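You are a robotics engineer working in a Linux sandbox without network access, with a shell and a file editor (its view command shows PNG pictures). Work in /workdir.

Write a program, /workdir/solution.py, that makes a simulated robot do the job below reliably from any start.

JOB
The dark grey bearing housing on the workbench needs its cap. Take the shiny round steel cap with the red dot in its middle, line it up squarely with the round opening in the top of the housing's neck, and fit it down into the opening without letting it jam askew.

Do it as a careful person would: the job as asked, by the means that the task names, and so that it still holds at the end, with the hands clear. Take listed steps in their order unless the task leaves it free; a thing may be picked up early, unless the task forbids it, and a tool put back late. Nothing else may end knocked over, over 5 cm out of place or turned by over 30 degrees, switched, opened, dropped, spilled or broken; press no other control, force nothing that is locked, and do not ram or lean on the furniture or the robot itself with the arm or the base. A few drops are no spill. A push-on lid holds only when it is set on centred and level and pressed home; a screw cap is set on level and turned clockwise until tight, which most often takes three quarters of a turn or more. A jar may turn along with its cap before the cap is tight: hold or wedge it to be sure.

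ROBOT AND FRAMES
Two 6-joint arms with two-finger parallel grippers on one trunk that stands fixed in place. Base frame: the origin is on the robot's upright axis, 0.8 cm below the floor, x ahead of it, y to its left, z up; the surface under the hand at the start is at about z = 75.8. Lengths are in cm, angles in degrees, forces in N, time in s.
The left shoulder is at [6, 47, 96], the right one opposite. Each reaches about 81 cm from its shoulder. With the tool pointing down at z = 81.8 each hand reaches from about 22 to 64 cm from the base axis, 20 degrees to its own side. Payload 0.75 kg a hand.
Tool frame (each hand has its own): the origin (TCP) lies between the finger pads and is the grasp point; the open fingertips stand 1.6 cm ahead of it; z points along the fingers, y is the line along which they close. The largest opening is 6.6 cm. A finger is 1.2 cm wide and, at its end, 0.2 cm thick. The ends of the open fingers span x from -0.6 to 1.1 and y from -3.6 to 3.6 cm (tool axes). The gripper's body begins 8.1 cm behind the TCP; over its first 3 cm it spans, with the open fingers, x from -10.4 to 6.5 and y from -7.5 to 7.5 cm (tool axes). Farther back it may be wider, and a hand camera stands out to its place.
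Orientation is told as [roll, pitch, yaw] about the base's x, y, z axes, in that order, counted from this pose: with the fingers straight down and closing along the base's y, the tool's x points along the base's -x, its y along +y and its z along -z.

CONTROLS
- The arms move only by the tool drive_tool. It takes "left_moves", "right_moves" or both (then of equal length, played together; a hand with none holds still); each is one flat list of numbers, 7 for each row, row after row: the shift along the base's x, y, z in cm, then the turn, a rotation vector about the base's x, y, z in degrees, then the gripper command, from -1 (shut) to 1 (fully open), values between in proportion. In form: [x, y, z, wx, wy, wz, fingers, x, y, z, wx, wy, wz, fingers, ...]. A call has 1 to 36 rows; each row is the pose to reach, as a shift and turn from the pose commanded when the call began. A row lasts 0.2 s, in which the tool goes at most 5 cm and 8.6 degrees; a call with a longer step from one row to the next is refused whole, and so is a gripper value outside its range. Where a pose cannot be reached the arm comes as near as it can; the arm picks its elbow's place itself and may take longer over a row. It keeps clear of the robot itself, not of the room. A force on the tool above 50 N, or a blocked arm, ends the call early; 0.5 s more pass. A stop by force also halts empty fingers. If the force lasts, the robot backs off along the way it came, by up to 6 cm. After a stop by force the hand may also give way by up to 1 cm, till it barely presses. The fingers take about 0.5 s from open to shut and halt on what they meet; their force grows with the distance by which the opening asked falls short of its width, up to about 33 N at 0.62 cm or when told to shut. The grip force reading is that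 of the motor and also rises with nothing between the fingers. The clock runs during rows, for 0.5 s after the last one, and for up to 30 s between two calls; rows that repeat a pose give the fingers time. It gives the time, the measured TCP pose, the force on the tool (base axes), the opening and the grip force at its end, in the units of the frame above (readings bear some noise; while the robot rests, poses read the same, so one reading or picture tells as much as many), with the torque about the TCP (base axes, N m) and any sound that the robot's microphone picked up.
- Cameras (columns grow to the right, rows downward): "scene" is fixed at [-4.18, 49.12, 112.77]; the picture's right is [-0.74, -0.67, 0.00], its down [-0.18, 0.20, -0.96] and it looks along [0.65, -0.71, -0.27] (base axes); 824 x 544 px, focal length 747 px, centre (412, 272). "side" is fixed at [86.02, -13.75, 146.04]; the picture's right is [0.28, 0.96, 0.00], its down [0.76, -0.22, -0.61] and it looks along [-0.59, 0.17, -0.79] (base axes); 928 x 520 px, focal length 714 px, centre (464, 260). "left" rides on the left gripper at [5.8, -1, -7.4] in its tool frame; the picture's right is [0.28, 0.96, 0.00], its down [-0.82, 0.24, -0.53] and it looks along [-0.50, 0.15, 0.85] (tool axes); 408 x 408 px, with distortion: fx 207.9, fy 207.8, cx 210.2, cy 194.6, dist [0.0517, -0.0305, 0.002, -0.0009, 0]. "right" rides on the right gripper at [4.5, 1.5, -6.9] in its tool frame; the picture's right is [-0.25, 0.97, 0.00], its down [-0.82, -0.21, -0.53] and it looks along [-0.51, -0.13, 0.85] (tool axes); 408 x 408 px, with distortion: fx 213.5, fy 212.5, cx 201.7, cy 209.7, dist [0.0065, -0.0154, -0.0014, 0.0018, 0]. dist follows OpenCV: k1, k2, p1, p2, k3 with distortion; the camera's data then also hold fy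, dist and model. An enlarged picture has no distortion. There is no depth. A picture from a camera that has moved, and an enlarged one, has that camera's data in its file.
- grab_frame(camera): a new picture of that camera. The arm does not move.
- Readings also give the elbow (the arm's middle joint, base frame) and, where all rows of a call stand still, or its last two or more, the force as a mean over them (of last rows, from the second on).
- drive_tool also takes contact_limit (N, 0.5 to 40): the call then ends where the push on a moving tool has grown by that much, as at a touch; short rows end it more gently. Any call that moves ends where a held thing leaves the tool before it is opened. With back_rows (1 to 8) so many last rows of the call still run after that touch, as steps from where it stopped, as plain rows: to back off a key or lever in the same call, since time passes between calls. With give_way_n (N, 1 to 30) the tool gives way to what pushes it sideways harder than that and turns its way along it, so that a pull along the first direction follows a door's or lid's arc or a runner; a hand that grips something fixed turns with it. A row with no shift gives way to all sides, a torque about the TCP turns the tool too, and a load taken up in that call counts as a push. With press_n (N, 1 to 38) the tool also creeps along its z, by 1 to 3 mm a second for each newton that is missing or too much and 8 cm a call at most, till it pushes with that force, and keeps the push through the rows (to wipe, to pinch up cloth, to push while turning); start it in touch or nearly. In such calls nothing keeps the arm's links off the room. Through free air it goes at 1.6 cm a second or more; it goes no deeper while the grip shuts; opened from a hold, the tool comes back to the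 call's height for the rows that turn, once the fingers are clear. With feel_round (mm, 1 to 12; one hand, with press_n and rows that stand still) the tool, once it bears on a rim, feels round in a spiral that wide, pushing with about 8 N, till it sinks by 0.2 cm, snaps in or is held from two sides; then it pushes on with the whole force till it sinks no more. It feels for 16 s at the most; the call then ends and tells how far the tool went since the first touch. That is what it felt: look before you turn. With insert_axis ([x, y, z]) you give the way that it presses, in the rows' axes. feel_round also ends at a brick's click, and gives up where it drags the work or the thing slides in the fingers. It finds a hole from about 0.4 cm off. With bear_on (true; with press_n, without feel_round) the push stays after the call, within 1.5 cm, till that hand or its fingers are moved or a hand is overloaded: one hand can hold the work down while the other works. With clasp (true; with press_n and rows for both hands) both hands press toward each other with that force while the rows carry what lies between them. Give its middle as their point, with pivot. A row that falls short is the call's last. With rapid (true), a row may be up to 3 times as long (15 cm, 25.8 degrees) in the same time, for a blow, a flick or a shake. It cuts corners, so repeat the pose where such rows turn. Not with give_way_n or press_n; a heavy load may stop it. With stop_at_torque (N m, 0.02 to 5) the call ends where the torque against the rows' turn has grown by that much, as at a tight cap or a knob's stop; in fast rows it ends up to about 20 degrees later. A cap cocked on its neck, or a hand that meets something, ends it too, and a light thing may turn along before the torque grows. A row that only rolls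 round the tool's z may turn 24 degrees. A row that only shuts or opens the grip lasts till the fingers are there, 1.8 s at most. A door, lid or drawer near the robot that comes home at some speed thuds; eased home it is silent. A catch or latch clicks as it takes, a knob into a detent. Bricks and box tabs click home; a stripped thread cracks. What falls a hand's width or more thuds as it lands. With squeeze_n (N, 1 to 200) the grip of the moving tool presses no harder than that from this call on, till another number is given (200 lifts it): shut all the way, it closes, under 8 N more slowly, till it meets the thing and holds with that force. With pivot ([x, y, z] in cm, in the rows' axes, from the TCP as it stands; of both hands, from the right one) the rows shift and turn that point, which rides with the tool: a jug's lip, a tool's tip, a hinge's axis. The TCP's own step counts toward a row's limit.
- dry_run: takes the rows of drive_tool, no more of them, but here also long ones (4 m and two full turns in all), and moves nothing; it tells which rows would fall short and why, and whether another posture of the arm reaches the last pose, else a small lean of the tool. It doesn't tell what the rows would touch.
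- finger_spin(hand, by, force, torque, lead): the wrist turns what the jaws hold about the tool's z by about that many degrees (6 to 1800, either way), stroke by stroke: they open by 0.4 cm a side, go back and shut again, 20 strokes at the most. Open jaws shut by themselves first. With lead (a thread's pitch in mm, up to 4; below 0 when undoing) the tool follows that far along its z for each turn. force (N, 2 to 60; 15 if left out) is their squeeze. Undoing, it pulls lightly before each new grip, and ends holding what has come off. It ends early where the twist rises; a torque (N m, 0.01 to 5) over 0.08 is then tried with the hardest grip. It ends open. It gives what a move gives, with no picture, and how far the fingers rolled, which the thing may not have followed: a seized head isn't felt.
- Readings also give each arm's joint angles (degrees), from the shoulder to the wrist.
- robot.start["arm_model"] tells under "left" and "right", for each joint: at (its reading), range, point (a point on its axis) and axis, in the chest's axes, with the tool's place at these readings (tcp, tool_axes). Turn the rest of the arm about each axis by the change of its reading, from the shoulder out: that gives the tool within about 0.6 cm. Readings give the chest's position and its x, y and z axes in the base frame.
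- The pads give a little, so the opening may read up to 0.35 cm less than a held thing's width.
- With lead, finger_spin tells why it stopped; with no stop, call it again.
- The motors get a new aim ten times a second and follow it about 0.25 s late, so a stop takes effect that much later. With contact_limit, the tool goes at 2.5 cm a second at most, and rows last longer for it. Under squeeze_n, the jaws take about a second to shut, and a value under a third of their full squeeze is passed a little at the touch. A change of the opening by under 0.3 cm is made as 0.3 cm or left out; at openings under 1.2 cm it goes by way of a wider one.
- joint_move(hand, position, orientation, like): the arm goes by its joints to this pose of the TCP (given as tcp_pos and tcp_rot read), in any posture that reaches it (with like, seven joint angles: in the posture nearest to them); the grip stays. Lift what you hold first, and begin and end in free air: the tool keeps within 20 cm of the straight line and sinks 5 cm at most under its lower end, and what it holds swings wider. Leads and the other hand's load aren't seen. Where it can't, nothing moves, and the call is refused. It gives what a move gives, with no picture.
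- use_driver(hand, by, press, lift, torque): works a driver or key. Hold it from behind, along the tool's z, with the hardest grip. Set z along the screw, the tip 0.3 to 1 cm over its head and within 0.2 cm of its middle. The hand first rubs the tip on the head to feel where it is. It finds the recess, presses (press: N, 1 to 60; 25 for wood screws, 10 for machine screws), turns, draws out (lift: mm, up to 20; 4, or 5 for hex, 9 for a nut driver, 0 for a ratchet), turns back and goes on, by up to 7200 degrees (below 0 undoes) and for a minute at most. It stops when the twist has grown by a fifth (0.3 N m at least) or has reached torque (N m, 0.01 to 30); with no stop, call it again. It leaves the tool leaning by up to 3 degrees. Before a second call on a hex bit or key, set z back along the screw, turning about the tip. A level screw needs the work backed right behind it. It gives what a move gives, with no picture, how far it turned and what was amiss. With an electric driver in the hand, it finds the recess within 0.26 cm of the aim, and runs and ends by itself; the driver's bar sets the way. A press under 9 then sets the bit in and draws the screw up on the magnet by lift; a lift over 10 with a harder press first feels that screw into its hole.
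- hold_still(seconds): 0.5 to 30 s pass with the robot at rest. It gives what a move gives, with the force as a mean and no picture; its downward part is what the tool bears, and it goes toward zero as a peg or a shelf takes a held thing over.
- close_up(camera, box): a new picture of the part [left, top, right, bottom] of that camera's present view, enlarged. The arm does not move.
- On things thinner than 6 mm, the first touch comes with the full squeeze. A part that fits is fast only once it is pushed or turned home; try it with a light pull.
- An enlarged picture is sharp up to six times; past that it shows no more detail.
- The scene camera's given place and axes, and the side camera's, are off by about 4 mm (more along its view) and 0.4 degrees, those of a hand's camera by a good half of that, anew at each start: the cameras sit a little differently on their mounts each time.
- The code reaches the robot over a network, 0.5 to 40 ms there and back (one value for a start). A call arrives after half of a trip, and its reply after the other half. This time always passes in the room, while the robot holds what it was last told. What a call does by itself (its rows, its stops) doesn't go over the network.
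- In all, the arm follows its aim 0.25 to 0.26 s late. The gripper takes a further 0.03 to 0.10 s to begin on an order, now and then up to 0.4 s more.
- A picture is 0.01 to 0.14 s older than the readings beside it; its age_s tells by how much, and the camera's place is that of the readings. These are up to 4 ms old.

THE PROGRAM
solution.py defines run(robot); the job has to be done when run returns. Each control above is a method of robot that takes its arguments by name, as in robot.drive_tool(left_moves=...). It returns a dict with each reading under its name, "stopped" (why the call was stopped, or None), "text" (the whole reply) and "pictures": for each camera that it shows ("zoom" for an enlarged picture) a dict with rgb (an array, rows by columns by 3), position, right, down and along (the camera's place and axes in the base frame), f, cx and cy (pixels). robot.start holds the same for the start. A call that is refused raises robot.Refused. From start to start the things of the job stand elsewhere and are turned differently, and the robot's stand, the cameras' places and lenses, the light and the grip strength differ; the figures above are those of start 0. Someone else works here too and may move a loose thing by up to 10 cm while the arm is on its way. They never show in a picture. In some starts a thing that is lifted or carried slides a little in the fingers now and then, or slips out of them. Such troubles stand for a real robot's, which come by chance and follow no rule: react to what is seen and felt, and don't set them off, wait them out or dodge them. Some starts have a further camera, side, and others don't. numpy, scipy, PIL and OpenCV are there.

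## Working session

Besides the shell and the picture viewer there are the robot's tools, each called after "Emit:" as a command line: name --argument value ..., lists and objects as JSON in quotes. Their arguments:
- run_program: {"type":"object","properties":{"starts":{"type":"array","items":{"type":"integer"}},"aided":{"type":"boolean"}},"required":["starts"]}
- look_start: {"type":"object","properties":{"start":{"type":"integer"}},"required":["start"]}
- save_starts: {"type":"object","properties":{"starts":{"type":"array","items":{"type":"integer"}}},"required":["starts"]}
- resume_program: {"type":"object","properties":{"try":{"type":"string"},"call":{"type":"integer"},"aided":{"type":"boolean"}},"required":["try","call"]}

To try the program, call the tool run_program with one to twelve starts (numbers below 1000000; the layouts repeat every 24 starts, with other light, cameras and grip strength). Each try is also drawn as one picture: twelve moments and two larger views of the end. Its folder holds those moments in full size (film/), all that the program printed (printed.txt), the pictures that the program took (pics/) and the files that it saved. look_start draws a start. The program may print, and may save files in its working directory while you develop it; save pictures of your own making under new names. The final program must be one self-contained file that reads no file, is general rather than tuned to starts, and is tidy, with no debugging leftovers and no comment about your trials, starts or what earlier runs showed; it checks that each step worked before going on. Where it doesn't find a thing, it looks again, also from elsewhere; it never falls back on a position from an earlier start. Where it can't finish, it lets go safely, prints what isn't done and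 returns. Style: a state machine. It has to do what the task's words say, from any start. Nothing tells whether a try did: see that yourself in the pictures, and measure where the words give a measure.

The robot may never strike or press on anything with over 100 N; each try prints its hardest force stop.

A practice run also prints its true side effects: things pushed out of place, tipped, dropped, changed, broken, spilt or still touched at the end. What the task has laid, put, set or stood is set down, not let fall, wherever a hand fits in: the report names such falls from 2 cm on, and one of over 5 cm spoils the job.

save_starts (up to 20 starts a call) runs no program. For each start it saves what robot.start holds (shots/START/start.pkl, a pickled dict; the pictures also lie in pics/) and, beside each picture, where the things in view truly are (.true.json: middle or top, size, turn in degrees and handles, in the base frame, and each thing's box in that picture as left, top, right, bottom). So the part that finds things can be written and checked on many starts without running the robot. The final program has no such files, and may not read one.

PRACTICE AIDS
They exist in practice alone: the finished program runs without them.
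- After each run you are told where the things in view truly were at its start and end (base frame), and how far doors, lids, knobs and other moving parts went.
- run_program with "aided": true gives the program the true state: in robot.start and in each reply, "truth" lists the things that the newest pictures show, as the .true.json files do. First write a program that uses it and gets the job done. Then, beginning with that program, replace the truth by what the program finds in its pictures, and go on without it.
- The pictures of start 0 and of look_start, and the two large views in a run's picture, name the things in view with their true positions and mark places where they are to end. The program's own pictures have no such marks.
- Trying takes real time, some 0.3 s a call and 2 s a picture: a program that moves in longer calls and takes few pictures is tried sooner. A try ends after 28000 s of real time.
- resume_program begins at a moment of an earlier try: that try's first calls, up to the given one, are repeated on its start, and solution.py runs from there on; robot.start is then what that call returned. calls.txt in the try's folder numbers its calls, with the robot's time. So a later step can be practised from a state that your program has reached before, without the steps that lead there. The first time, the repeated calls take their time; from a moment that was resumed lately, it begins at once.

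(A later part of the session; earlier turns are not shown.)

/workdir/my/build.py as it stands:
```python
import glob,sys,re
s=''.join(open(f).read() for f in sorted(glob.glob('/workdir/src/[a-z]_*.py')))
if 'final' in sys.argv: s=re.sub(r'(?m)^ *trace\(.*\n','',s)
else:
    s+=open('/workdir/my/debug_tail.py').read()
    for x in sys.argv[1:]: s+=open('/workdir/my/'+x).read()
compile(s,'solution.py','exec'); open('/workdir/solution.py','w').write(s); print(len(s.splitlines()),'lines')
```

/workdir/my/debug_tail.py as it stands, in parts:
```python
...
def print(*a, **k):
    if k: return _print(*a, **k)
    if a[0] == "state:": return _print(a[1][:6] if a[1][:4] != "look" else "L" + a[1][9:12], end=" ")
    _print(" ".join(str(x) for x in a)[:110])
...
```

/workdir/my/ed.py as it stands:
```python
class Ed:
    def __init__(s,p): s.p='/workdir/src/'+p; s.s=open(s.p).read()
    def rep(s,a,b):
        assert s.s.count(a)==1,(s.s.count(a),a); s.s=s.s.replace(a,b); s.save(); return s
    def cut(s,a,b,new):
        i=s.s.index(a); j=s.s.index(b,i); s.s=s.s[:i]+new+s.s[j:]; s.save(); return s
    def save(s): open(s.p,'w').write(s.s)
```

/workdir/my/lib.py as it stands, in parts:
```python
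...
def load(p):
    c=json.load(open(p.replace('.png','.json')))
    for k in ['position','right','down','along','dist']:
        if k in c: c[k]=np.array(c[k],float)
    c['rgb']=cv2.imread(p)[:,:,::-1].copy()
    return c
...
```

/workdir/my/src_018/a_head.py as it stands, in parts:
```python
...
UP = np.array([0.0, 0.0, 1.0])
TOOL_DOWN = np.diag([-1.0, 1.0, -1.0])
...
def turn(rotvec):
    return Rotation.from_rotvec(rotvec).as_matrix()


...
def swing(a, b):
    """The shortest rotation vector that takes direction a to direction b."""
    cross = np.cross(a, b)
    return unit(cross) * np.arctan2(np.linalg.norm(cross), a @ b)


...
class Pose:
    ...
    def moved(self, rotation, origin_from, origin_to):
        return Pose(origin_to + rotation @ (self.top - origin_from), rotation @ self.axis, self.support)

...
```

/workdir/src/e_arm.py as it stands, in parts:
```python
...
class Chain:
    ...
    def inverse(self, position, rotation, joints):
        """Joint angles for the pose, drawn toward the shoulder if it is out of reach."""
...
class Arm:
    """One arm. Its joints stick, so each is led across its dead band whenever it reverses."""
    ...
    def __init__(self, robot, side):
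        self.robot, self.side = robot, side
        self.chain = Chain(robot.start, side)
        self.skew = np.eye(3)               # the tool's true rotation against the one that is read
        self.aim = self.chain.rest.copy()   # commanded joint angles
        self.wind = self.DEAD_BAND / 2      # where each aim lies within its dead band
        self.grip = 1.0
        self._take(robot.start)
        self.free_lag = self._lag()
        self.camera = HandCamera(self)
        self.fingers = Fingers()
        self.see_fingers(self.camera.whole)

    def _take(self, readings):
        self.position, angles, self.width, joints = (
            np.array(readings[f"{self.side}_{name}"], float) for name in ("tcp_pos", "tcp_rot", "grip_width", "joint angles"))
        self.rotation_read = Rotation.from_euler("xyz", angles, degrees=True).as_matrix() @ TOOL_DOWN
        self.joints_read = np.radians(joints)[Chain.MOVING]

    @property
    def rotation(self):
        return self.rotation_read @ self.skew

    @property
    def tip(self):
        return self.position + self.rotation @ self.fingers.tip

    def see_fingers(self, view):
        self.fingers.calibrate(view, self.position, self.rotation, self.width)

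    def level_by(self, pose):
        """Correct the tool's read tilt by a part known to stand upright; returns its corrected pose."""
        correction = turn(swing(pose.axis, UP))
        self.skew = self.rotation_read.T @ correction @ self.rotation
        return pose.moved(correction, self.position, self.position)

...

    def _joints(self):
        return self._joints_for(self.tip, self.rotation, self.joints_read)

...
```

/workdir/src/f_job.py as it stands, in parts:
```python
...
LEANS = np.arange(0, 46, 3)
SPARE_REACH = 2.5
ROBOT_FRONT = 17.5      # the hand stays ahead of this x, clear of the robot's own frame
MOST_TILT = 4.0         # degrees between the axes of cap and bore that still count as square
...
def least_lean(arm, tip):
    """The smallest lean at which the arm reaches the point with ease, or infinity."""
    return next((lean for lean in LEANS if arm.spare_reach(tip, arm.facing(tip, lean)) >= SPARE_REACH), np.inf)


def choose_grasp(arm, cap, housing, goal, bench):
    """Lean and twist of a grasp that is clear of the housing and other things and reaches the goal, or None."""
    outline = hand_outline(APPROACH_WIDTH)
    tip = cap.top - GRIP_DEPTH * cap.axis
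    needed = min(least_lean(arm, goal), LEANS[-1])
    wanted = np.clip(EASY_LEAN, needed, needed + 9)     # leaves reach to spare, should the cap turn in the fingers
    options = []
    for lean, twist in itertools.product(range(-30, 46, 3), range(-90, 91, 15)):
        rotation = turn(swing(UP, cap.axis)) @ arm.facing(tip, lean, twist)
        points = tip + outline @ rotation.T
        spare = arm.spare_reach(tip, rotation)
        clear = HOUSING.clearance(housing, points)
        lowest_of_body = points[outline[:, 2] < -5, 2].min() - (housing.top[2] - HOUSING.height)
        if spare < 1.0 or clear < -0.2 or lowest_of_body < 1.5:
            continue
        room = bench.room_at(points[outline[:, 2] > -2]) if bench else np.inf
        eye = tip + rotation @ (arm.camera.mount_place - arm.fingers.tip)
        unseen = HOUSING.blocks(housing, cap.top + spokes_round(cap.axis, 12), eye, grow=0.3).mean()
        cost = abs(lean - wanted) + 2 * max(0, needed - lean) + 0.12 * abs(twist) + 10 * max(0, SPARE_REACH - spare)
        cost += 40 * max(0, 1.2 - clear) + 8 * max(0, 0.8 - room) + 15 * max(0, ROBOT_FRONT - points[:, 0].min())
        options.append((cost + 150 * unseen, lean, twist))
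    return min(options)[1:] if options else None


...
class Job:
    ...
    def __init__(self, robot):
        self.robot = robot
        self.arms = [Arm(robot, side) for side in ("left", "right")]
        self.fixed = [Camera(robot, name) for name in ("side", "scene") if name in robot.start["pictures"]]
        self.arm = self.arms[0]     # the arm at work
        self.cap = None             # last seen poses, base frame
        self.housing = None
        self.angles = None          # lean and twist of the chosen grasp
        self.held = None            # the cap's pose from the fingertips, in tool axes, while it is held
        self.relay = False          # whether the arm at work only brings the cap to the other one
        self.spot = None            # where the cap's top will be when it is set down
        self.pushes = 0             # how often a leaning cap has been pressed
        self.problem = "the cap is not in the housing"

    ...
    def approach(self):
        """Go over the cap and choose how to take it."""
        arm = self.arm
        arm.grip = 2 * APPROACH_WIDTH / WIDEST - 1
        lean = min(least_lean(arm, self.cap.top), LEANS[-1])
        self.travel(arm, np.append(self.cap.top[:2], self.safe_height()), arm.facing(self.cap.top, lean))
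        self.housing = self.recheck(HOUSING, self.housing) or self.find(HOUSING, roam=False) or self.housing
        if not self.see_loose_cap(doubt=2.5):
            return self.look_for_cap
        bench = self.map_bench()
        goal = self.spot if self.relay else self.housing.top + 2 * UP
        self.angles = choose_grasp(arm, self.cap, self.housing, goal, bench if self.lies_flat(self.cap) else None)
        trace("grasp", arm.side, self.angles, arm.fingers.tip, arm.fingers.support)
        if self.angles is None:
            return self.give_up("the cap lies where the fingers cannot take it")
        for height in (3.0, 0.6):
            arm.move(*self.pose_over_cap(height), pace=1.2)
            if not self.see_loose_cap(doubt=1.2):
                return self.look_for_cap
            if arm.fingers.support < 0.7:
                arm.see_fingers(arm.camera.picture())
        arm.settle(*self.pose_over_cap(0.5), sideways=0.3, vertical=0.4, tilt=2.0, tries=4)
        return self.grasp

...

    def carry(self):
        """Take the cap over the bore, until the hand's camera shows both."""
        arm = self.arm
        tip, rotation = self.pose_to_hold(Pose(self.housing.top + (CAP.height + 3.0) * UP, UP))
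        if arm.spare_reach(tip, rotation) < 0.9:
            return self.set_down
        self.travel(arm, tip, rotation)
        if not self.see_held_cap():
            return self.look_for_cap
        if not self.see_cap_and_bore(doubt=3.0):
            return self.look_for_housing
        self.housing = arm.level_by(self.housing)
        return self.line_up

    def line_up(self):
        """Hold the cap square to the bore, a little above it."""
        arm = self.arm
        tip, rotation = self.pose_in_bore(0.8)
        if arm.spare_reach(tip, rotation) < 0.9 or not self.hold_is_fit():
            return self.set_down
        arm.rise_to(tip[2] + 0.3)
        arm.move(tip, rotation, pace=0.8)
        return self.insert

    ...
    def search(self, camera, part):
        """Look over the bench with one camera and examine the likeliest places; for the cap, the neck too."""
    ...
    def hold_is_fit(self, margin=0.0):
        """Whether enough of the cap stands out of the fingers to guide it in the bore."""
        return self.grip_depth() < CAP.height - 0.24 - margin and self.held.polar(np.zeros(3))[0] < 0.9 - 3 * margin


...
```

```bash
cd /workdir; ls runs/045_start39/pics | head -5; grep -E "STATE|INS|DEPTH|RESULT|BORE" runs/045_start40/log.txt | cut -c1-130; for s in 32 33 34 35 36 37 38 39 40 41 42 43; do grep -E "BORE|RESULT" runs/045_start$s/log.txt | cut -c1-100 | tr '\n' ' '; echo; done
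```

```text
000_left.json
000_left.png
000_right.json
000_right.png
000_scene.json
0.0 STATE survey 
0.0 STATE plan 
5.2 STATE approach 
12.7 STATE look_for_cap 
14.8 STATE survey 
14.8 STATE plan 
14.8 STATE approach 
24.6 STATE grasp 
28.6 DEPTH 0.62 (0.03 -0.49) 
28.6 STATE carry 
35.0 STATE line_up 
37.4 STATE insert 
37.4 INS off 0.27 gap 1.03 tilt 0.98 depth 0.64 False 
38.8 INS off 0.19 gap 0.83 tilt 0.68 depth 0.65 False 
40.3 INS off 0.12 gap 0.14 tilt 0.48 depth 0.65 False 
41.8 INS off 0.08 gap 0.09 tilt 0.42 depth 0.65 False 
45.0 INS off 0.09 gap 0.27 tilt 0.52 depth 0.66 False 
48.8 INS off 0.12 gap 0.22 tilt 0.36 depth 0.65 False 
50.3 INS off 0.07 gap 0.30 tilt 0.49 depth 0.65 False 
51.7 INS off 0.11 gap 0.18 tilt 0.33 depth 0.66 False 
54.0 INS off 0.07 gap 0.10 tilt 0.13 depth 0.65 False 
55.4 INS off 0.10 gap 0.12 tilt 0.33 depth 0.66 False 
60.8 INS off 0.10 gap 0.41 tilt 0.57 depth 0.65 False 
63.8 INS off 0.15 gap 0.18 tilt 0.38 depth 0.65 False 
68.3 INS off 0.01 gap 0.35 tilt 0.49 depth 0.65 False 
72.0 INS off 0.04 gap 0.45 tilt 0.40 depth 0.65 False 
73.5 INS off 0.24 gap 0.37 tilt 0.41 depth 0.66 False 
81.7 INS off 0.06 gap 0.40 tilt 0.73 depth 0.66 False 
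85.3 INS off 0.15 gap 0.20 tilt 0.96 depth 0.66 False 
88.4 INS off 0.02 gap 0.12 tilt 1.14 depth 0.66 False 
92.1 INS off 0.12 gap -0.14 tilt 1.54 depth 0.65 False 
92.1 STATE line_up 
95.1 STATE insert 
95.1 INS off 0.10 gap 1.01 tilt 0.62 depth 0.64 False 
97.2 INS off 0.05 gap 0.40 tilt 0.31 depth 0.66 False 
103.3 INS off 0.06 gap 0.35 tilt 0.14 depth 0.66 False 
104.7 INS off 0.07 gap 0.20 tilt 0.17 depth 0.65 False 
107.0 INS off 0.18 gap -0.01 tilt 0.70 depth 0.66 False 
109.1 INS off 0.02 gap 0.19 tilt 0.64 depth 0.66 False 
113.0 INS off 0.14 gap -0.02 tilt 0.90 depth 0.65 False 
118.4 INS off 0.06 gap 0.20 tilt 1.10 depth 0.66 False 
123.6 INS off 0.04 gap 0.34 tilt 0.45 depth 0.66 False 
125.9 INS off 0.09 gap 0.36 tilt 0.49 depth 0.66 False 
127.4 INS off 0.05 gap 0.37 tilt 0.29 depth 0.66 False 
129.9 INS off 0.12 gap 0.13 tilt 0.42 depth 0.66 False 
132.2 INS off 0.09 gap 0.04 tilt 0.89 depth 0.66 False 
140.7 INS off 0.11 gap 0.30 tilt 0.29 depth 0.66 False 
143.1 INS off 0.05 gap 0.26 tilt 0.16 depth 0.66 False 
144.8 INS off 0.13 gap 0.16 tilt 0.39 depth 0.66 False 
146.5 INS off 0.08 gap 0.01 tilt 0.58 depth 0.67 False 
148.2 INS off 0.08 gap 0.02 tilt 0.63 depth 0.66 False 
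154.3 INS off 0.13 gap 0.24 tilt 0.13 depth 0.67 False 
161.9 INS off 0.11 gap 0.26 tilt 0.52 depth 0.66 False 
163.5 INS off 0.08 gap 0.26 tilt 0.48 depth 0.66 False 
166.6 INS off 0.28 gap 0.18 tilt 1.19 depth 0.67 False 
171.1 INS off 0.06 gap 0.01 tilt 0.90 depth 0.66 False 
172.8 INS off 0.01 gap -0.06 tilt 0.68 depth 0.66 False 
174.4 INS off 0.09 gap -0.47 tilt 0.72 depth 0.61 False 
174.4 STATE release 
179.2 STATE inspect 
188.4 BORE P([33.16  5.27 78.34] [-0.004 -0.005  1.   ] s0.88) | z77.8 t0 H[33.0, 5.1] fz-0.7 lag0.0 #109
188.4 RESULT -4.42 0.37 
98.0 BORE P([43.02  7.11 76.45] [ 0.074 -0.048  0.996] s0.79) | z76.6 t0 H[42.9, 8.1] fz1.9 lag0.0 # 98.0 RESULT -4.42 5.07  
113.5 BORE P([43.89  3.68 78.52] [-0.001 -0.005  1.   ] s0.89) | z77.9 t0 H[44.1, 3.7] fz-2.1 lag0.0 113.5 RESULT -4.42 0.29  
59.9 BORE P([41.14 22.51 78.74] [ 0.019 -0.031  0.999] s0.85) | z77.6 t0 H[41.2, 22.1] fz-0.1 lag-0. 59.9 RESULT -4.37 2.08  
97.7 BORE P([42.21  7.68 78.27] [ 0.007 -0.007  1.   ] s0.84) | z77.8 t0 H[42.0, 8.0] fz-3.5 lag0.0  97.7 RESULT -4.39 0.56  
96.8 BORE P([48.31 12.86 77.56] [ 0.009 -0.011  1.   ] s0.91) | z77.0 t0 H[48.0, 12.9] fz0.4 lag0.0  96.8 RESULT -4.40 0.78  
105.4 BORE P([44.7  10.14 77.33] [ 0.01  -0.027  1.   ] s0.92) | z76.9 t0 H[44.7, 10.8] fz-2.7 lag0. 105.4 RESULT -4.40 1.67  
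63.1 BORE P([46.76  1.73 78.25] [ 0.006 -0.014  1.   ] s0.87) | z77.6 t0 H[46.8, 1.9] fz-4.0 lag0.0  63.1 RESULT -4.39 0.90  
117.0 BORE P([45.14 10.03 78.34] [-0.001 -0.007  1.   ] s0.87) | z? tNone H?? fz-2.8 lag-0.0 #52 117.0 RESULT -4.43 0.40  
188.4 BORE P([33.16  5.27 78.34] [-0.004 -0.005  1.   ] s0.88) | z77.8 t0 H[33.0, 5.1] fz-0.7 lag0.0 188.4 RESULT -4.42 0.37  
108.5 BORE P([49.22  7.6  78.69] [-0.    -0.012  1.   ] s0.89) | z77.9 t0 H[49.4, 7.9] fz-1.3 lag-0. 108.5 RESULT -4.40 0.68  
44.6 BORE P([43.99 16.99 77.83] [-0.002 -0.008  1.   ] s0.95) | z77.1 t0 H[44.2, 17.0] fz-2.2 lag-0. 44.6 RESULT -4.42 0.48  
121.5 BORE P([51.77 16.47 78.06] [ 0.011 -0.02   1.   ] s0.77) | z77.8 t0 H[51.1, 16.8] fz-2.7 lag-0 121.5 RESULT -4.43 1.30  
```

```bash
cd /workdir; ls runs/045_start39/pics | grep ^000; awk '$1>=37 && $1<=75' runs/045_start40/log.txt | grep -E "nudge|sink|INS" | cut -c1-120; grep grasp runs/045_start40/log.txt | head
```

```text
000_left.json
000_left.png
000_right.json
000_right.png
000_scene.json
000_scene.png
000_side.json
000_side.png
37.4 INS off 0.27 gap 1.03 tilt 0.98 depth 0.64 False 
38.8   nudge [ 0.    0.53  0.   -0.34  0.    0.  ] [0.05 0.07 0.2 ] [ 0.74 -0.61  0.67] 0.20 
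38.8 INS off 0.19 gap 0.83 tilt 0.68 depth 0.65 False 
40.3   nudge [ 0.    0.34  0.   -0.37  0.    1.18] [-0.07 -0.01 -0.23] [ 0.3   0.11 -0.43] -0.02 
40.3 INS off 0.12 gap 0.14 tilt 0.48 depth 0.65 False 
41.8   nudge [ 0.   -0.   -0.    0.36 -0.19  0.  ] [-0.08 -0.02 -0.15] [-0.03  0.26 -0.96] -0.06 
41.8 INS off 0.08 gap 0.09 tilt 0.42 depth 0.65 False 
43.3   nudge [ 0.    0.   -0.18 -0.18  0.    0.  ] [ 0.07  0.05 -0.18] [-0.1  -0.32 -0.85] -0.16 
44.0   nudge [ 0.   -0.21  0.    0.14  0.33  0.2 ] [-0.09 -0.11 -0.24] [-0.49  0.22 -1.07] -0.40 
45.0   nudge [ 0.   -0.1  -0.24  0.    0.   -1.11] [-0.02 -0.01 -0.01] [-0.36  0.04  0.01] -0.42 
45.0 INS off 0.09 gap 0.27 tilt 0.52 depth 0.66 False 
46.5   nudge [ 0.    0.    0.   -0.25 -0.23  0.  ] [0.16 0.12 0.16] [ 0.08 -0.43  0.44] -0.28 
47.3   nudge [ 0.   -0.    0.35  0.26  0.    0.32] [0.01 0.17 0.03] [ 0.38  0.16 -0.36] -0.19 
48.0   nudge [ 0.   -0.19  0.37 -0.21  0.   -0.37] [ 0.07 -0.   -0.1 ] [ 0.03 -0.3   0.47] -0.28 
48.8   nudge [ 0.   -0.17  0.13  0.2   0.    0.25] [ 0.03  0.03 -0.04] [ 0.25 -0.09 -0.15] -0.32 
48.8 INS off 0.12 gap 0.22 tilt 0.36 depth 0.65 False 
50.3   nudge [0.   0.   0.   0.35 0.   0.  ] [0.01 0.03 0.03] [ 0.33 -0.08 -0.39] -0.26 
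50.3 INS off 0.07 gap 0.30 tilt 0.49 depth 0.65 False 
51.7   sink [32.6   5.3  83.73] -0.28 
51.7 INS off 0.11 gap 0.18 tilt 0.33 depth 0.66 False 
53.2   nudge [ 0.    0.    0.   -0.26 -0.3  -0.26] [ 0.08 -0.14 -0.1 ] [-0.14 -0.45  0.24] -0.37 
54.0   nudge [ 0.    0.    0.    0.45 -0.2   0.11] [-0.04  0.04 -0.07] [ 0.3  -0.03 -0.29] -0.36 
54.0 INS off 0.07 gap 0.10 tilt 0.13 depth 0.65 False 
55.4   nudge [ 0.    0.   -0.19 -0.13  0.    0.  ] [-0.06  0.01 -0.13] [ 0.36 -0.06 -0.35] -0.45 
55.4 INS off 0.10 gap 0.12 tilt 0.33 depth 0.66 False 
56.9   nudge [ 0.   -0.    0.   -0.33  0.    0.31] [-0.09  0.05 -0.12] [ 0.42  0.14 -0.34] -0.44 
57.6   nudge [ 0.    0.    0.   -0.31  0.   -0.34] [ 0.15 -0.01 -0.07] [ 0.24 -0.62  0.02] -0.40 
58.4   nudge [ 0.    0.   -0.    0.46  0.23  0.  ] [-0.12 -0.05 -0.1 ] [ 0.06  0.12 -0.  ] -0.40 
59.2   nudge [ 0.   -0.   -0.19 -0.27  0.    0.33] [-0.08 -0.09 -0.1 ] [ 0.02  0.03 -0.33] -0.52 
60.0   nudge [ 0.    0.   -0.22  0.    0.   -0.96] [ 0.09 -0.04  0.11] [-0.15 -0.53  0.79] -0.44 
60.8   nudge [0.   0.11 0.   0.29 0.   0.98] [-0.03  0.07  0.14] [ 0.37  0.06 -0.47] -0.30 
60.8 INS off 0.10 gap 0.41 tilt 0.57 depth 0.65 False 
62.3   sink [32.74  5.49 84.02] -0.14 
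63.0   sink [32.7   5.54 84.03] 0.02 
63.8   sink [32.67  5.52 83.78] -0.07 
63.8 INS off 0.15 gap 0.18 tilt 0.38 depth 0.65 False 
65.2   nudge [ 0.    0.    0.   -0.39  0.13 -0.09] [ 0.05 -0.08 -0.27] [-0.21 -0.26 -0.4 ] -0.25 
66.0   nudge [ 0.   -0.26  0.    0.28  0.    0.  ] [-0.01  0.17  0.1 ] [ 0.19  0.07 -0.16] -0.15 
66.7   nudge [ 0.   -0.    0.   -0.26  0.37  0.  ] [0.17 0.09 0.13] [-0.07 -0.44 -0.23] -0.08 
67.5   nudge [ 0.   -0.    0.    0.35  0.39  0.13] [-0.05 -0.11  0.08] [-0.47  0.31 -0.79] -0.08 
68.3   nudge [ 0.   -0.   -0.    0.   -0.4  -0.21] [-0.03 -0.    0.09] [-0.21  0.17 -0.59] -0.11 
68.3 INS off 0.01 gap 0.35 tilt 0.49 depth 0.65 False 
69.7   nudge [ 0.    0.    0.    0.   -0.2  -0.82] [-0.08  0.08  0.03] [0.06 0.25 0.39] -0.11 
70.5   nudge [ 0.    0.    0.   -0.35  0.    0.  ] [0.08 0.18 0.06] [ 0.2  -0.35  0.95] -0.08 
71.3   nudge [ 0.   -0.   -0.    0.    0.56  0.36] [ 0.1  -0.09  0.12] [-0.42 -0.25  0.49] 0.05 
72.0   nudge [ 0.   -0.    0.    0.41 -0.17  0.17] [-0.02 -0.    0.1 ] [-0.07  0.22  0.07] 0.01 
72.0 INS off 0.04 gap 0.45 tilt 0.40 depth 0.65 False 
73.5   sink [32.73  5.61 83.97] 0.08 
73.5 INS off 0.24 gap 0.37 tilt 0.41 depth 0.66 False 
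74.9   nudge [ 0.    0.    0.   -0.37  0.39  0.  ] [-0.07 -0.15 -0.1 ] [-0.45  0.07  0.02] 0.01 
9.3 grasp right (15 0) [0.48 0.09 1.61] 0.83 
18.1 grasp right (15 0) [0.48 0.1  1.6 ] 0.89 
24.6 STATE grasp 
```

```bash
cd /workdir; ls runs/045_start40 | grep -v '^d[0-9]' ; sed -n 30,34p runs/045_start40/calls.txt | cut -c1-400; for d in runs/018_start* runs/045_start*; do echo -n "$(basename $d | cut -c10-):$(grep -c nudge $d/log.txt)/$(grep -c 'STATE line_up' $d/log.txt) "; done
```

```text
bore109.pkl
calls.txt
film
film.png
log.txt
pics
printed.txt
solution.py
30 28.6 s close_up
31 31.1 s drive_tool
32 35.0 s drive_tool
33 35.1 s close_up
34 35.4 s close_up
108:37/1 116:19/1 117:24/1 118:36/1 119:18/1 120:37/2 121:13/1 122:9/1 123:18/1 124:17/1 125:159/2 126:29/1 32:9/1 33:43/3 34:8/1 35:19/1 36:10/1 37:15/1 38:13/1 39:14/1 40:108/2 41:12/1 42:4/1 43:31/1 
```

```bash
cat > /workdir/my/x_joints.py <<'E'


_pl = Arm._play; _J = []
def _play(self, steps):
    before, wind = self._joints(), self.wind.copy()
    _pl(self, steps)
    _J.append((self.side, np.array(steps), wind, self.wind.copy(), self._joints() - before, before))
    pickle.dump(_J, open("J.pkl", "wb"))
Arm._play = _play
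E
cd /workdir; python3 my/build.py x_joints.py
```

```text
1317 lines
```

Emit:
run_program --starts '[40,125,33,120]' --aided true

```text
start 40: the program ran to its end; ended at 228 s after 261 calls; force stops 0; side effects: none; picture: runs/046_start40/film.png
truly, at the start (base frame, cm): steel cap middle [34.7, -15.4, 76.2], turned 89.0 degrees; bearing housing bore top [33.0, 5.2, 77.2], turned 89.0 degrees; bearing housing middle [33.0, 5.2, 79.2], turned 89.0 degrees; combination pliers middle [45.8, 1.7, 76.4], turned 74.0 degrees; combination pliers handle middle [47.6, 1.3, 76.4], turned to 0.0 degrees (shut 0.0, open 32.0); tied copper hank middle [57.6, -8.7, 77.0], turned 103.0 degrees; tied copper hank middle [57.8, 11.8, 76.7], turned 89.0 degrees; bent washer's raised half middle [48.2, 26.0, 75.9], turned to 0.0 degrees (shut 0.0, open 30.0); copper scrap tray middle [62.8, -15.8, 78.4], turned 93.0 degrees; bent washer middle [49.0, 27.1, 75.9], turned 57.0 degrees; long screwdriver middle [41.0, -41.2, 76.6], turned 111.0 degrees; tied copper hank middle [67.0, -23.9, 77.0], turned 168.0 degrees; steel hammer middle [39.2, 29.1, 77.0], turned 104.0 degrees; long steel drift middle [75.2, -24.1, 81.7], turned 93.0 degrees
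truly, at the end (base frame, cm): steel cap middle [33.0, 5.3, 77.8], turned 100.0 degrees; bearing housing bore top [33.0, 5.2, 77.2], turned 89.0 degrees; steel hammer middle [39.2, 29.1, 77.0], turned 104.0 degrees; bent washer's raised half middle [48.2, 26.0, 75.9], turned to 0.0 degrees (shut 0.0, open 30.0); bent washer middle [49.0, 27.1, 75.9], turned 57.0 degrees; bearing housing middle [33.0, 5.2, 79.2], turned 89.0 degrees; long screwdriver middle [41.0, -41.2, 76.6], turned 111.0 degrees; combination pliers middle [45.8, 1.7, 76.4], turned 74.0 degrees; tied copper hank middle [57.8, 11.8, 76.7], turned 89.0 degrees; combination pliers handle middle [47.6, 1.3, 76.4], turned to 0.0 degrees (shut 0.0, open 32.0); tied copper hank middle [57.6, -8.7, 77.0], turned 103.0 degrees; copper scrap tray middle [62.8, -15.8, 78.4], turned 93.0 degrees
truly, parts that move: combination pliers handle turns from 0 (shut) to 32 (open) degrees: 0 at the start, 0 to 0 on the way, 0 at the end; bent washer's raised half turns from 0 (shut) to 30 (open) degrees: 0 at the start, 0 to 0 on the way, 0 at the end
survey plan approa grasp carry line_u insert line_u insert line_u insert recove carry line_u insert releas inspec Done: the cap lies level at the bottom of the bore.

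start 125: the program ran to its end; ended at 62 s after 57 calls; force stops 0; side effects: none; picture: runs/046_start125/film.png
truly, at the start (base frame, cm): steel cap middle [38.1, -8.9, 76.1], turned 96.0 degrees; bearing housing bore top [33.9, 11.4, 77.1], turned 88.0 degrees; combination pliers middle [45.2, 2.1, 76.3], turned 88.0 degrees; bearing housing middle [33.9, 11.4, 79.1], turned 88.0 degrees; combination pliers handle middle [47.0, 2.1, 76.3], turned to 0.0 degrees (shut 0.0, open 32.0); tied copper hank middle [58.8, -2.3, 76.9], turned 104.0 degrees; copper scrap tray middle [63.9, -8.6, 78.4], turned 94.0 degrees; long screwdriver middle [44.7, -33.6, 76.5], turned 109.0 degrees; bent washer's raised half middle [51.3, 28.8, 75.8], turned to 0.0 degrees (shut 0.0, open 30.0); bent washer middle [52.3, 29.8, 75.8], turned 48.0 degrees; steel hammer middle [36.9, 34.5, 77.0], turned 70.0 degrees; tied copper hank middle [68.1, -16.0, 76.9], turned 169.0 degrees; tied copper hank middle [61.2, 17.5, 76.6], turned 148.0 degrees; scrap scale tare button middle [57.0, -42.5, 77.5], slid to -0.0 (shut 0.0, open 0.2)
truly, at the end (base frame, cm): steel cap middle [33.9, 11.4, 77.7], turned 102.0 degrees; bearing housing bore top [33.9, 11.4, 77.1], turned 88.0 degrees; steel hammer middle [36.9, 34.5, 77.0], turned 70.0 degrees; bearing housing middle [33.9, 11.4, 79.1], turned 88.0 degrees; long screwdriver middle [44.7, -33.6, 76.5], turned 109.0 degrees; bent washer's raised half middle [51.3, 28.8, 75.8], turned to 0.0 degrees (shut 0.0, open 30.0); bent washer middle [52.3, 29.8, 75.8], turned 48.0 degrees; scrap scale tare button middle [57.0, -42.5, 77.5], slid to -0.0 (shut 0.0, open 0.2); combination pliers middle [45.2, 2.1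, 76.3], turned 88.0 degrees; combination pliers handle middle [47.0, 2.1, 76.3], turned to 0.0 degrees (shut 0.0, open 32.0); tied copper hank middle [61.2, 17.5, 76.6], turned 148.0 degrees
truly, parts that move: combination pliers handle turns from 0 (shut) to 32 (open) degrees: 0 at the start, 0 to 0 on the way, 0 at the end; bent washer's raised half turns from 0 (shut) to 30 (open) degrees: 0 at the start, 0 to 0 on the way, 0 at the end; scrap scale tare button slides from 0 (shut) to 2 (open) mm: -0 at the start, -0 to -0 on the way, -0 at the end
survey plan approa grasp carry line_u insert releas inspec Done: the cap lies level at the bottom of the bore.

start 33: the program ran to its end; ended at 70 s after 56 calls; force stops 0; side effects: none; picture: runs/046_start33/film.png
truly, at the start (base frame, cm): steel cap middle [45.4, -16.7, 76.3], turned 92.0 degrees; bearing housing bore top [44.1, 3.7, 77.2], turned 86.0 degrees; bearing housing middle [44.1, 3.7, 79.3], turned 86.0 degrees; combination pliers middle [56.2, -2.3, 76.4], turned 95.0 degrees; combination pliers handle middle [58.0, -2.0, 76.4], turned to 0.0 degrees (shut 0.0, open 32.0); bent washer's raised half middle [62.3, 24.3, 75.9], turned to 0.0 degrees (shut 0.0, open 30.0); bent washer middle [62.2, 25.7, 75.9], turned 95.0 degrees
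truly, at the end (base frame, cm): steel cap middle [44.2, 3.7, 77.9], turned 103.0 degrees; bearing housing bore top [44.1, 3.7, 77.2], turned 86.0 degrees; bearing housing middle [44.1, 3.7, 79.3], turned 86.0 degrees; steel hammer middle [53.7, 29.0, 77.2], turned 49.0 degrees; bent washer middle [62.2, 25.7, 75.9], turned 95.0 degrees; bent washer's raised half middle [62.3, 24.3, 75.9], turned to 0.0 degrees (shut 0.0, open 30.0); long screwdriver middle [53.3, -45.6, 76.7], turned 99.0 degrees
truly, parts that move: combination pliers handle turns from 0 (shut) to 32 (open) degrees: 0 at the start, 0 to 0 on the way, 0 at the end; bent washer's raised half turns from 0 (shut) to 30 (open) degrees: 0 at the start, 0 to 0 on the way, 0 at the end; scrap scale tare button slides from 0 (shut) to 2 (open) mm: -0 at the start, -0 to -0 on the way, -0 at the end
survey plan approa grasp carry line_u insert releas inspec Done: the cap lies level at the bottom of the bore.

start 120: the program ran to its end; ended at 454 s after 398 calls; force stops 0; side effects: none; picture: runs/046_start120/film.png
truly, at the start (base frame, cm): steel cap middle [55.5, -8.8, 76.4], turned 96.0 degrees; bearing housing bore top [51.3, 10.2, 77.3], turned 93.0 degrees; bearing housing middle [51.3, 10.2, 79.4], turned 93.0 degrees; combination pliers middle [63.7, 5.3, 76.5], turned 100.0 degrees; combination pliers handle middle [65.4, 5.7, 76.5], turned to 0.0 degrees (shut 0.0, open 32.0); bent washer middle [63.2, 25.3, 76.0], turned 144.0 degrees; bent washer's raised half middle [64.3, 24.6, 76.0], turned to 0.0 degrees (shut 0.0, open 30.0)
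truly, at the end (base frame, cm): steel cap middle [51.3, 10.3, 78.0], turned -178.0 degrees; bearing housing bore top [51.4, 10.3, 77.3], turned 93.0 degrees; bearing housing middle [51.4, 10.3, 79.4], turned 93.0 degrees; steel hammer middle [56.3, 35.5, 77.3], turned 92.0 degrees; bent washer middle [63.2, 25.3, 76.0], turned 144.0 degrees; long screwdriver middle [62.6, -34.3, 76.8], turned 89.0 degrees; bent washer's raised half middle [64.3, 24.6, 76.0], turned to 0.0 degrees (shut 0.0, open 30.0)
truly, parts that move: combination pliers handle turns from 0 (shut) to 32 (open) degrees: 0 at the start, 0 to 0 on the way, 0 at the end; bent washer's raised half turns from 0 (shut) to 30 (open) degrees: 0 at the start, 0 to 0 on the way, 0 at the end; scrap scale tare button slides from 0 (shut) to 2 (open) mm: -0 at the start, -0 to -0 on the way, -0 at the end
survey plan choose approa Lcap survey plan choose approa grasp set_do plan approa grasp carry interrupted: stopped in row 9 (left hand): the held thing left the tool; the commanded pose is now the measure
recove Lcap survey plan approa grasp carry set_do plan approa grasp carry set_do plan approa grasp carry set_do plan approa grasp carry set_do plan approa grasp carry set_do plan approa grasp carry set_do plan approa grasp carry Lhou carry line_u insert releas inspec Done: the cap lies level at the bottom of the bore.
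```

```bash
cd /workdir; grep -E "STATE|DEPTH|grasp |plan |housing|SET|bore" runs/046_start120/log.txt | cut -c1-140 | awk '$1>60' | head -90
```

```text
61.3 STATE plan 
61.3 plan (6 inf) (0 0) 
67.1 STATE approach 
71.4 measure side housing P([51.54 10.22 83.56] [ 0.002 -0.001  1.   ] s0.80) #22
71.4 grasp left (15 0) [0.48 0.17 1.66] 0.93 
76.8 STATE grasp 
82.0 DEPTH 0.67 (0.00 -0.56) 
82.0 STATE carry 
87.1 STATE recover 
88.7 STATE look_for_cap 
91.9 STATE survey 
91.9 measure side housing P([51.55 10.22 83.56] [ 0.002 -0.001  1.   ] s0.80) #30
91.9 STATE plan 
91.9 plan (6 inf) (12 15) 
91.9 STATE approach 
95.3 measure side housing P([51.54 10.22 83.56] [ 0.002 -0.001  1.   ] s0.80) #32
95.3 grasp left (6 -60) [0.48 0.17 1.66] 0.93 
104.9 STATE grasp 
111.2 DEPTH 0.65 (0.12 -0.56) 
111.2 STATE carry 
111.2 STATE set_down 
132.2 SET [-0.36  0.3   0.12] 
136.9 STATE plan 
136.9 plan (6 inf) (9 15) 
136.9 STATE approach 
139.8 measure side housing P([51.55 10.22 83.56] [ 0.002 -0.001  1.   ] s0.80) #41
139.8 grasp left (6 -75) [0.48 0.17 1.66] 0.93 
149.2 STATE grasp 
159.9 DEPTH 0.38 (0.06 -0.31) 
167.0 DEPTH 0.80 (0.08 -0.72) 
167.0 STATE carry 
167.0 STATE set_down 
189.8 SET [-0.11  0.19  0.19] 
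194.5 STATE plan 
194.5 plan (6 inf) (9 15) 
194.5 STATE approach 
197.5 measure side housing P([51.56 10.24 83.56] [ 0.002 -0.001  1.   ] s0.80) #54
197.5 grasp left (6 -75) [0.48 0.17 1.66] 0.93 
206.7 STATE grasp 
211.1 DEPTH 0.58 (0.04 -0.50) 
211.1 STATE carry 
211.1 STATE set_down 
234.1 SET [-0.36  0.39  0.18] 
239.3 STATE plan 
239.3 plan (6 inf) (6 15) 
239.3 STATE approach 
242.1 measure side housing P([51.56 10.24 83.56] [ 0.002 -0.001  1.   ] s0.81) #63
242.1 grasp left (6 -75) [0.48 0.17 1.66] 0.93 
251.5 STATE grasp 
258.0 DEPTH 0.84 (0.10 -0.76) 
258.0 STATE carry 
258.0 STATE set_down 
279.7 SET [-0.15  0.24  0.17] 
284.2 STATE plan 
284.2 plan (6 inf) (6 15) 
284.2 STATE approach 
287.2 measure side housing P([51.58 10.25 83.56] [ 0.002 -0.001  1.   ] s0.81) #72
287.2 grasp left (6 -75) [0.48 0.17 1.66] 0.93 
296.5 STATE grasp 
300.7 DEPTH 0.71 (0.06 -0.63) 
300.7 STATE carry 
300.7 STATE set_down 
321.7 SET [-0.25  0.23  0.23] 
326.2 STATE plan 
326.2 plan (6 inf) (6 15) 
326.2 STATE approach 
329.2 measure side housing P([51.58 10.25 83.57] [ 0.002 -0.001  1.   ] s0.81) #81
329.2 grasp left (6 -75) [0.48 0.17 1.66] 0.93 
338.5 STATE grasp 
345.0 DEPTH 0.52 (0.06 -0.43) 
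345.0 STATE carry 
345.0 STATE set_down 
364.1 SET [-0.15  0.18  0.18] 
368.9 STATE plan 
368.9 plan (6 inf) (3 15) 
368.9 STATE approach 
371.7 measure side housing P([51.58 10.25 83.57] [ 0.002 -0.001  1.   ] s0.80) #90
371.7 grasp left (15 75) [0.48 0.17 1.66] 0.93 
382.2 STATE grasp 
386.8 DEPTH 0.76 (0.01 -0.62) 
386.8 STATE carry 
394.2 bore P([50.59 10.89 82.79] [-0.103 -0.058  0.993] s0.33) #99
394.2 STATE look_for_housing 
394.2 measure side housing P([51.58 10.25 83.57] [ 0.002 -0.001  1.   ] s0.69) #100
394.2 STATE carry 
397.7 bore P([51.   10.67 82.67] [ 0.029 -0.11   0.994] s0.68) #103
397.7 STATE line_up 
400.7 STATE insert 
400.7 bore P([51.35  9.98 82.8 ] [0.005 0.004 1.   ] s0.73) #105
403.7 bore P([51.36  9.97 82.81] [0.003 0.004 1.   ] s0.72) #107
```

```bash
cd /workdir; cat > my/jj.py <<'E'
import pickle,sys,glob,numpy as np
np.set_printoptions(precision=2,suppress=True,linewidth=200)
B=np.radians([0.24, 2.2, 0.5, 0.4, 0.45, 0.4])
for f in sorted(glob.glob('/workdir/runs/%s_start*/J.pkl'%sys.argv[1])):
    J=pickle.load(open(f,'rb'))
    for side in ('left','right'):
        R=[j for j in J if j[0]==side and len(j[1])==1]
        if len(R)<8: continue
        print(f.split('/')[-2],side,len(R))
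        for k in range(6):
            o=[]
            for name,sel in (('rev',lambda c:c>0.6*B[k]),('cont',lambda c:c<1e-6)):
                e=[np.degrees((m[k]-s[0,k])*np.sign(s[0,k])) for _,s,w0,w1,m,q in R if abs(s[0,k])>1e-4 and sel(abs(w1[k]-w0[k]))]
                o.append('%s n%3d %5.2f±%.2f'%(name,len(e),np.mean(e),np.std(e)) if e else name+' -              ')
            e=[np.degrees(m[k]) for _,s,w0,w1,m,q in R if abs(s[0,k])<1e-4]
            print('  j%d'%k,*o,'idle %5.2f±%.2f'%(np.mean(e),np.std(e)))
E
python3 my/jj.py 046
```

```text
046_start120 left 129
  j0 rev n  1  0.05±0.00 cont n  1 -0.11±0.00 idle -0.00±0.03
  j1 rev n  6 -0.15±0.10 cont n 97 -0.08±0.19 idle  0.02±0.18
  j2 rev n 10  0.30±0.59 cont n 10  0.24±0.34 idle  0.04±0.23
  j3 rev n 13  0.14±0.16 cont n  8 -0.03±0.14 idle  0.01±0.09
  j4 rev n 14  0.43±0.40 cont n  6  0.14±0.39 idle -0.07±0.31
  j5 rev n 19 -0.01±0.26 cont n  8  0.06±0.24 idle -0.01±0.08
046_start120 right 16
  j0 rev -               cont -               idle -0.00±0.03
  j1 rev -               cont n 16 -0.06±0.13 idle   nan±nan
  j2 rev -               cont -               idle -0.01±0.14
  j3 rev n  1 -0.11±0.00 cont -               idle -0.01±0.03
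  j4 rev -               cont n  1 -0.10±0.00 idle -0.02±0.20
  j5 rev n  1 -0.06±0.00 cont -               idle  0.04±0.11
046_start125 left 17
  j0 rev -               cont -               idle  0.00±0.04
  j1 rev n  2 -0.07±0.02 cont n  9 -0.01±0.08 idle  0.03±0.14
  j2 rev n  1  0.48±0.00 cont -               idle  0.02±0.06
  j3 rev n  8  0.40±0.27 cont n  1  0.72±0.00 idle -0.06±0.03
  j4 rev n  4  0.26±0.20 cont n  4 -0.25±0.18 idle -0.05±0.11
  j5 rev n  5  0.40±0.24 cont n  3  0.01±0.32 idle  0.05±0.11
046_start33 right 15
  j0 rev -               cont -               idle -0.02±0.03
  j1 rev -               cont n 10 -0.04±0.11 idle  0.04±0.10
  j2 rev n  2 -0.23±0.17 cont n  1 -0.02±0.00 idle  0.04±0.22
  j3 rev n  4 -0.09±0.17 cont n  2 -0.05±0.11 idle  0.17±0.15
  j4 rev n  1  0.23±0.00 cont n  2  0.01±0.13 idle -0.03±0.26
  j5 rev n  3 -0.08±0.03 cont n  4 -0.15±0.16 idle -0.07±0.08
046_start40 right 166
  j0 rev -               cont -               idle -0.00±0.03
  j1 rev n 11 -0.28±0.19 cont n 52 -0.04±0.14 idle  0.01±0.08
  j2 rev n 12 -0.01±0.20 cont n 39 -0.07±0.23 idle  0.02±0.17
  j3 rev n 92  0.21±0.25 cont n 17  0.22±0.25 idle -0.01±0.17
  j4 rev n 16  0.07±0.24 cont n 38 -0.09±0.24 idle -0.09±0.24
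  j5 rev n 77  0.07±0.29 cont n 26  0.14±0.39 idle -0.01±0.18
numpy/_core/fromnumeric.py:3860: RuntimeWarning: Mean of empty slice.
  return _methods._mean(a, axis=axis, dtype=dtype,
numpy/_core/_methods.py:144: RuntimeWarning: invalid value encountered in scalar divide
  ret = ret.dtype.type(ret / rcount)
numpy/_core/_methods.py:222: RuntimeWarning: Degrees of freedom <= 0 for slice
  ret = _var(a, axis=axis, dtype=dtype, out=out, ddof=ddof,
numpy/_core/_methods.py:180: RuntimeWarning: invalid value encountered in divide
  arrmean = um.true_divide(arrmean, div, out=arrmean,
numpy/_core/_methods.py:214: RuntimeWarning: invalid value encountered in scalar divide
  ret = ret.dtype.type(ret / rcount)
```

```bash
cd /workdir; python3 - <<'E'
import re,glob,numpy as np
out=[]
for f in sorted(glob.glob('runs/0[1-4]*_start*/log.txt')):
    tw=None; st=None
    for l in open(f):
        m=re.search(r' grasp (\w+) \((-?\d+) (-?\d+)\)',l)
        if m: tw=(int(m[2]),int(m[3]))
        if 'STATE' in l: st=l.split()[2]
        m=re.search(r' bore P\(\[.*?\] \[(.*?)\] s([\d.]+)',l)
        if m and st=='carry' and tw and float(m[2])>.4:
            a=np.array(m[1].split(),float); out.append((abs(tw[1]),np.degrees(np.arcsin(np.hypot(*a[:2]))))); tw=None
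o=np.array(out)
for t in np.unique(o[:,0]): s=o[o[:,0]==t,1]; print(t,len(s),s.mean().round(1),s.max().round(1))
E
grep -E "measure left cap|held" runs/046_start120/log.txt | awk '$1>92 && $1<170' | cut -c1-170
```

```text
0.0 60 0.3 0.9
15.0 8 0.7 1.1
45.0 1 2.2 2.2
60.0 1 3.1 3.1
75.0 1 6.5 6.5
95.3 measure left cap P([45.53  0.65 76.72] [-0.01  -0.009  1.   ] s0.84) #33
102.0 measure left cap P([45.38  0.96 76.46] [ 0.024 -0.098  0.995] s0.90) #35
103.9 measure left cap P([45.62  0.43 76.59] [0.002 0.002 1.   ] s0.90) #36
108.2 measure left cap P([45.64  0.47 76.61] [-0.001 -0.001  1.   ] s0.93) #37
111.2 held P([45.53  0.49 76.59] [-0.001  0.003  1.   ] s0.91) P([ 0.06  0.01 -0.57] [-0.109  0.021 -0.994] s0.91) 3.82 #38
121.5 held P([45.39  0.56 77.9 ] [-0.078  0.078  0.994] s0.92) P([ 0.09  0.   -0.57] [-0.107  0.009 -0.994] s0.92) 3.81 #39
136.9 measure left cap P([46.11  0.66 76.73] [-0.095  0.028  0.995] s0.83) #40
139.8 measure left cap P([45.14  0.99 76.73] [-0.001 -0.002  1.   ] s0.82) #42
147.3 measure left cap P([45.08  1.44 76.38] [ 0.013 -0.118  0.993] s0.87) #44
149.2 measure left cap P([45.32  0.77 76.56] [0.002 0.    1.   ] s0.91) #45
155.7 measure left cap P([45.31  0.82 76.57] [ 0.001 -0.001  1.   ] s0.91) #46
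156.8 measure left cap P([45.32  0.78 76.58] [-0.     0.001  1.   ] s0.92) #47
159.9 held P([45.3   0.75 76.56] [-0.002  0.001  1.   ] s0.92) P([-0.09 -0.   -0.3 ] [-0.103  0.011 -0.995] s0.92) 3.83 #48
162.9 measure left cap P([45.29  0.75 76.56] [-0. -0.  1.] s0.91) #49
164.0 measure left cap P([45.28  0.73 76.57] [ 0.001 -0.001  1.   ] s0.92) #50
167.0 held P([45.27  0.77 76.66] [-0.    -0.001  1.   ] s0.93) P([ 0.    0.01 -0.72] [-0.109  0.017 -0.994] s0.93) 3.83 #51
```

```bash
cd /workdir/my && cp -r ../src src_046 && python3 - <<'E'
from ed import Ed
a=Ed('e_arm.py')
a.rep('''# the tool's true rotation against the one that is read''','''# the tool's true rotation against the one read, with the arm ahead''')
a.rep('''    @property
    def rotation(self):
        return self.rotation_read @ self.skew
''','''    def _heading(self, point):
        outward = point - self.chain.shoulder
        return turn(np.arctan2(outward[1], outward[0]) * UP)

    def _skew_at(self, position):
        heading = self._heading(position)
        return heading @ self.skew @ heading.T

    def _as_read(self, tip, rotation):
        """The TCP's position and rotation as they would be read with the fingertips in this pose."""
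        position = tip - rotation @ self.fingers.tip
        return position, self._skew_at(position).T @ rotation

    @property
    def rotation(self):
        return self._skew_at(self.position) @ self.rotation_read
''')
a.cut('''        correction = turn(swing(pose.axis, UP))''','''    def _joints(self):''','''        correction, heading = turn(swing(pose.axis, UP)), self._heading(self.position)
        self.skew = heading.T @ correction @ heading @ self.skew
        return pose.moved(correction, self.position, self.position)

    def facing(self, point, lean, twist=0.0):
        """Tool rotation over a point: fingers down, leaning away from the shoulder, turned by twist."""
        return self._heading(point) @ Rotation.from_euler("yz", [-lean, twist], degrees=True).as_matrix() @ TOOL_DOWN

    def spare_reach(self, tip, rotation):
        return self.chain.spare_reach(*self._as_read(tip, rotation))

    def _joints_for(self, tip, rotation, seed):
        return self.chain.inverse(*self._as_read(tip, rotation), seed)

''')
e=Ed('f_job.py')
e.rep('''def choose_grasp(arm, cap, housing, goal, bench):
    """Lean and twist of a grasp that is clear of the housing and other things and reaches the goal, or None."""''','''def choose_grasp(arm, cap, housing, needed, bench):
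    """Lean and twist of a grasp that is clear of the housing and other things, if possible with the lean needed."""''')
e.rep('''    needed = min(least_lean(arm, goal), LEANS[-1])
''','')
e.rep('''        self.angles = choose_grasp(arm, self.cap, self.housing, goal, bench''','''        needed = min(least_lean(arm, goal) + self.more_lean, LEANS[-1])
        self.angles = choose_grasp(arm, self.cap, self.housing, needed, bench''')
e.rep('''        self.held = None            # the cap's pose''','''        self.more_lean = 0          # asked of the next grasp, after one that fell short of the bore
        self.held = None            # the cap's pose''')
e.rep('''        if arm.spare_reach(tip, rotation) < 0.9:
            return self.set_down
''','''        if arm.spare_reach(tip, rotation) < LEAST_REACH:
            return self.change_grip
''')
e.rep('''        if arm.spare_reach(tip, rotation) < 0.9 or not self.hold_is_fit():
            return self.set_down
''','''        if arm.spare_reach(tip, rotation) < LEAST_REACH:
            return self.change_grip
        if not self.hold_is_fit():
            return self.set_down
''')
e.rep('''    def carry(self):''','''    def change_grip(self):
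        """Held like this, the cap doesn't reach the bore."""
        self.more_lean += 6
        return self.set_down

    def carry(self):''')
e.rep('''SPARE_REACH = 2.5
''','''SPARE_REACH = 2.5       # what should be left of the arm's stretch
LEAST_REACH = 0.9
''')
E
cd /workdir; python3 my/build.py
```

```text
1328 lines
```

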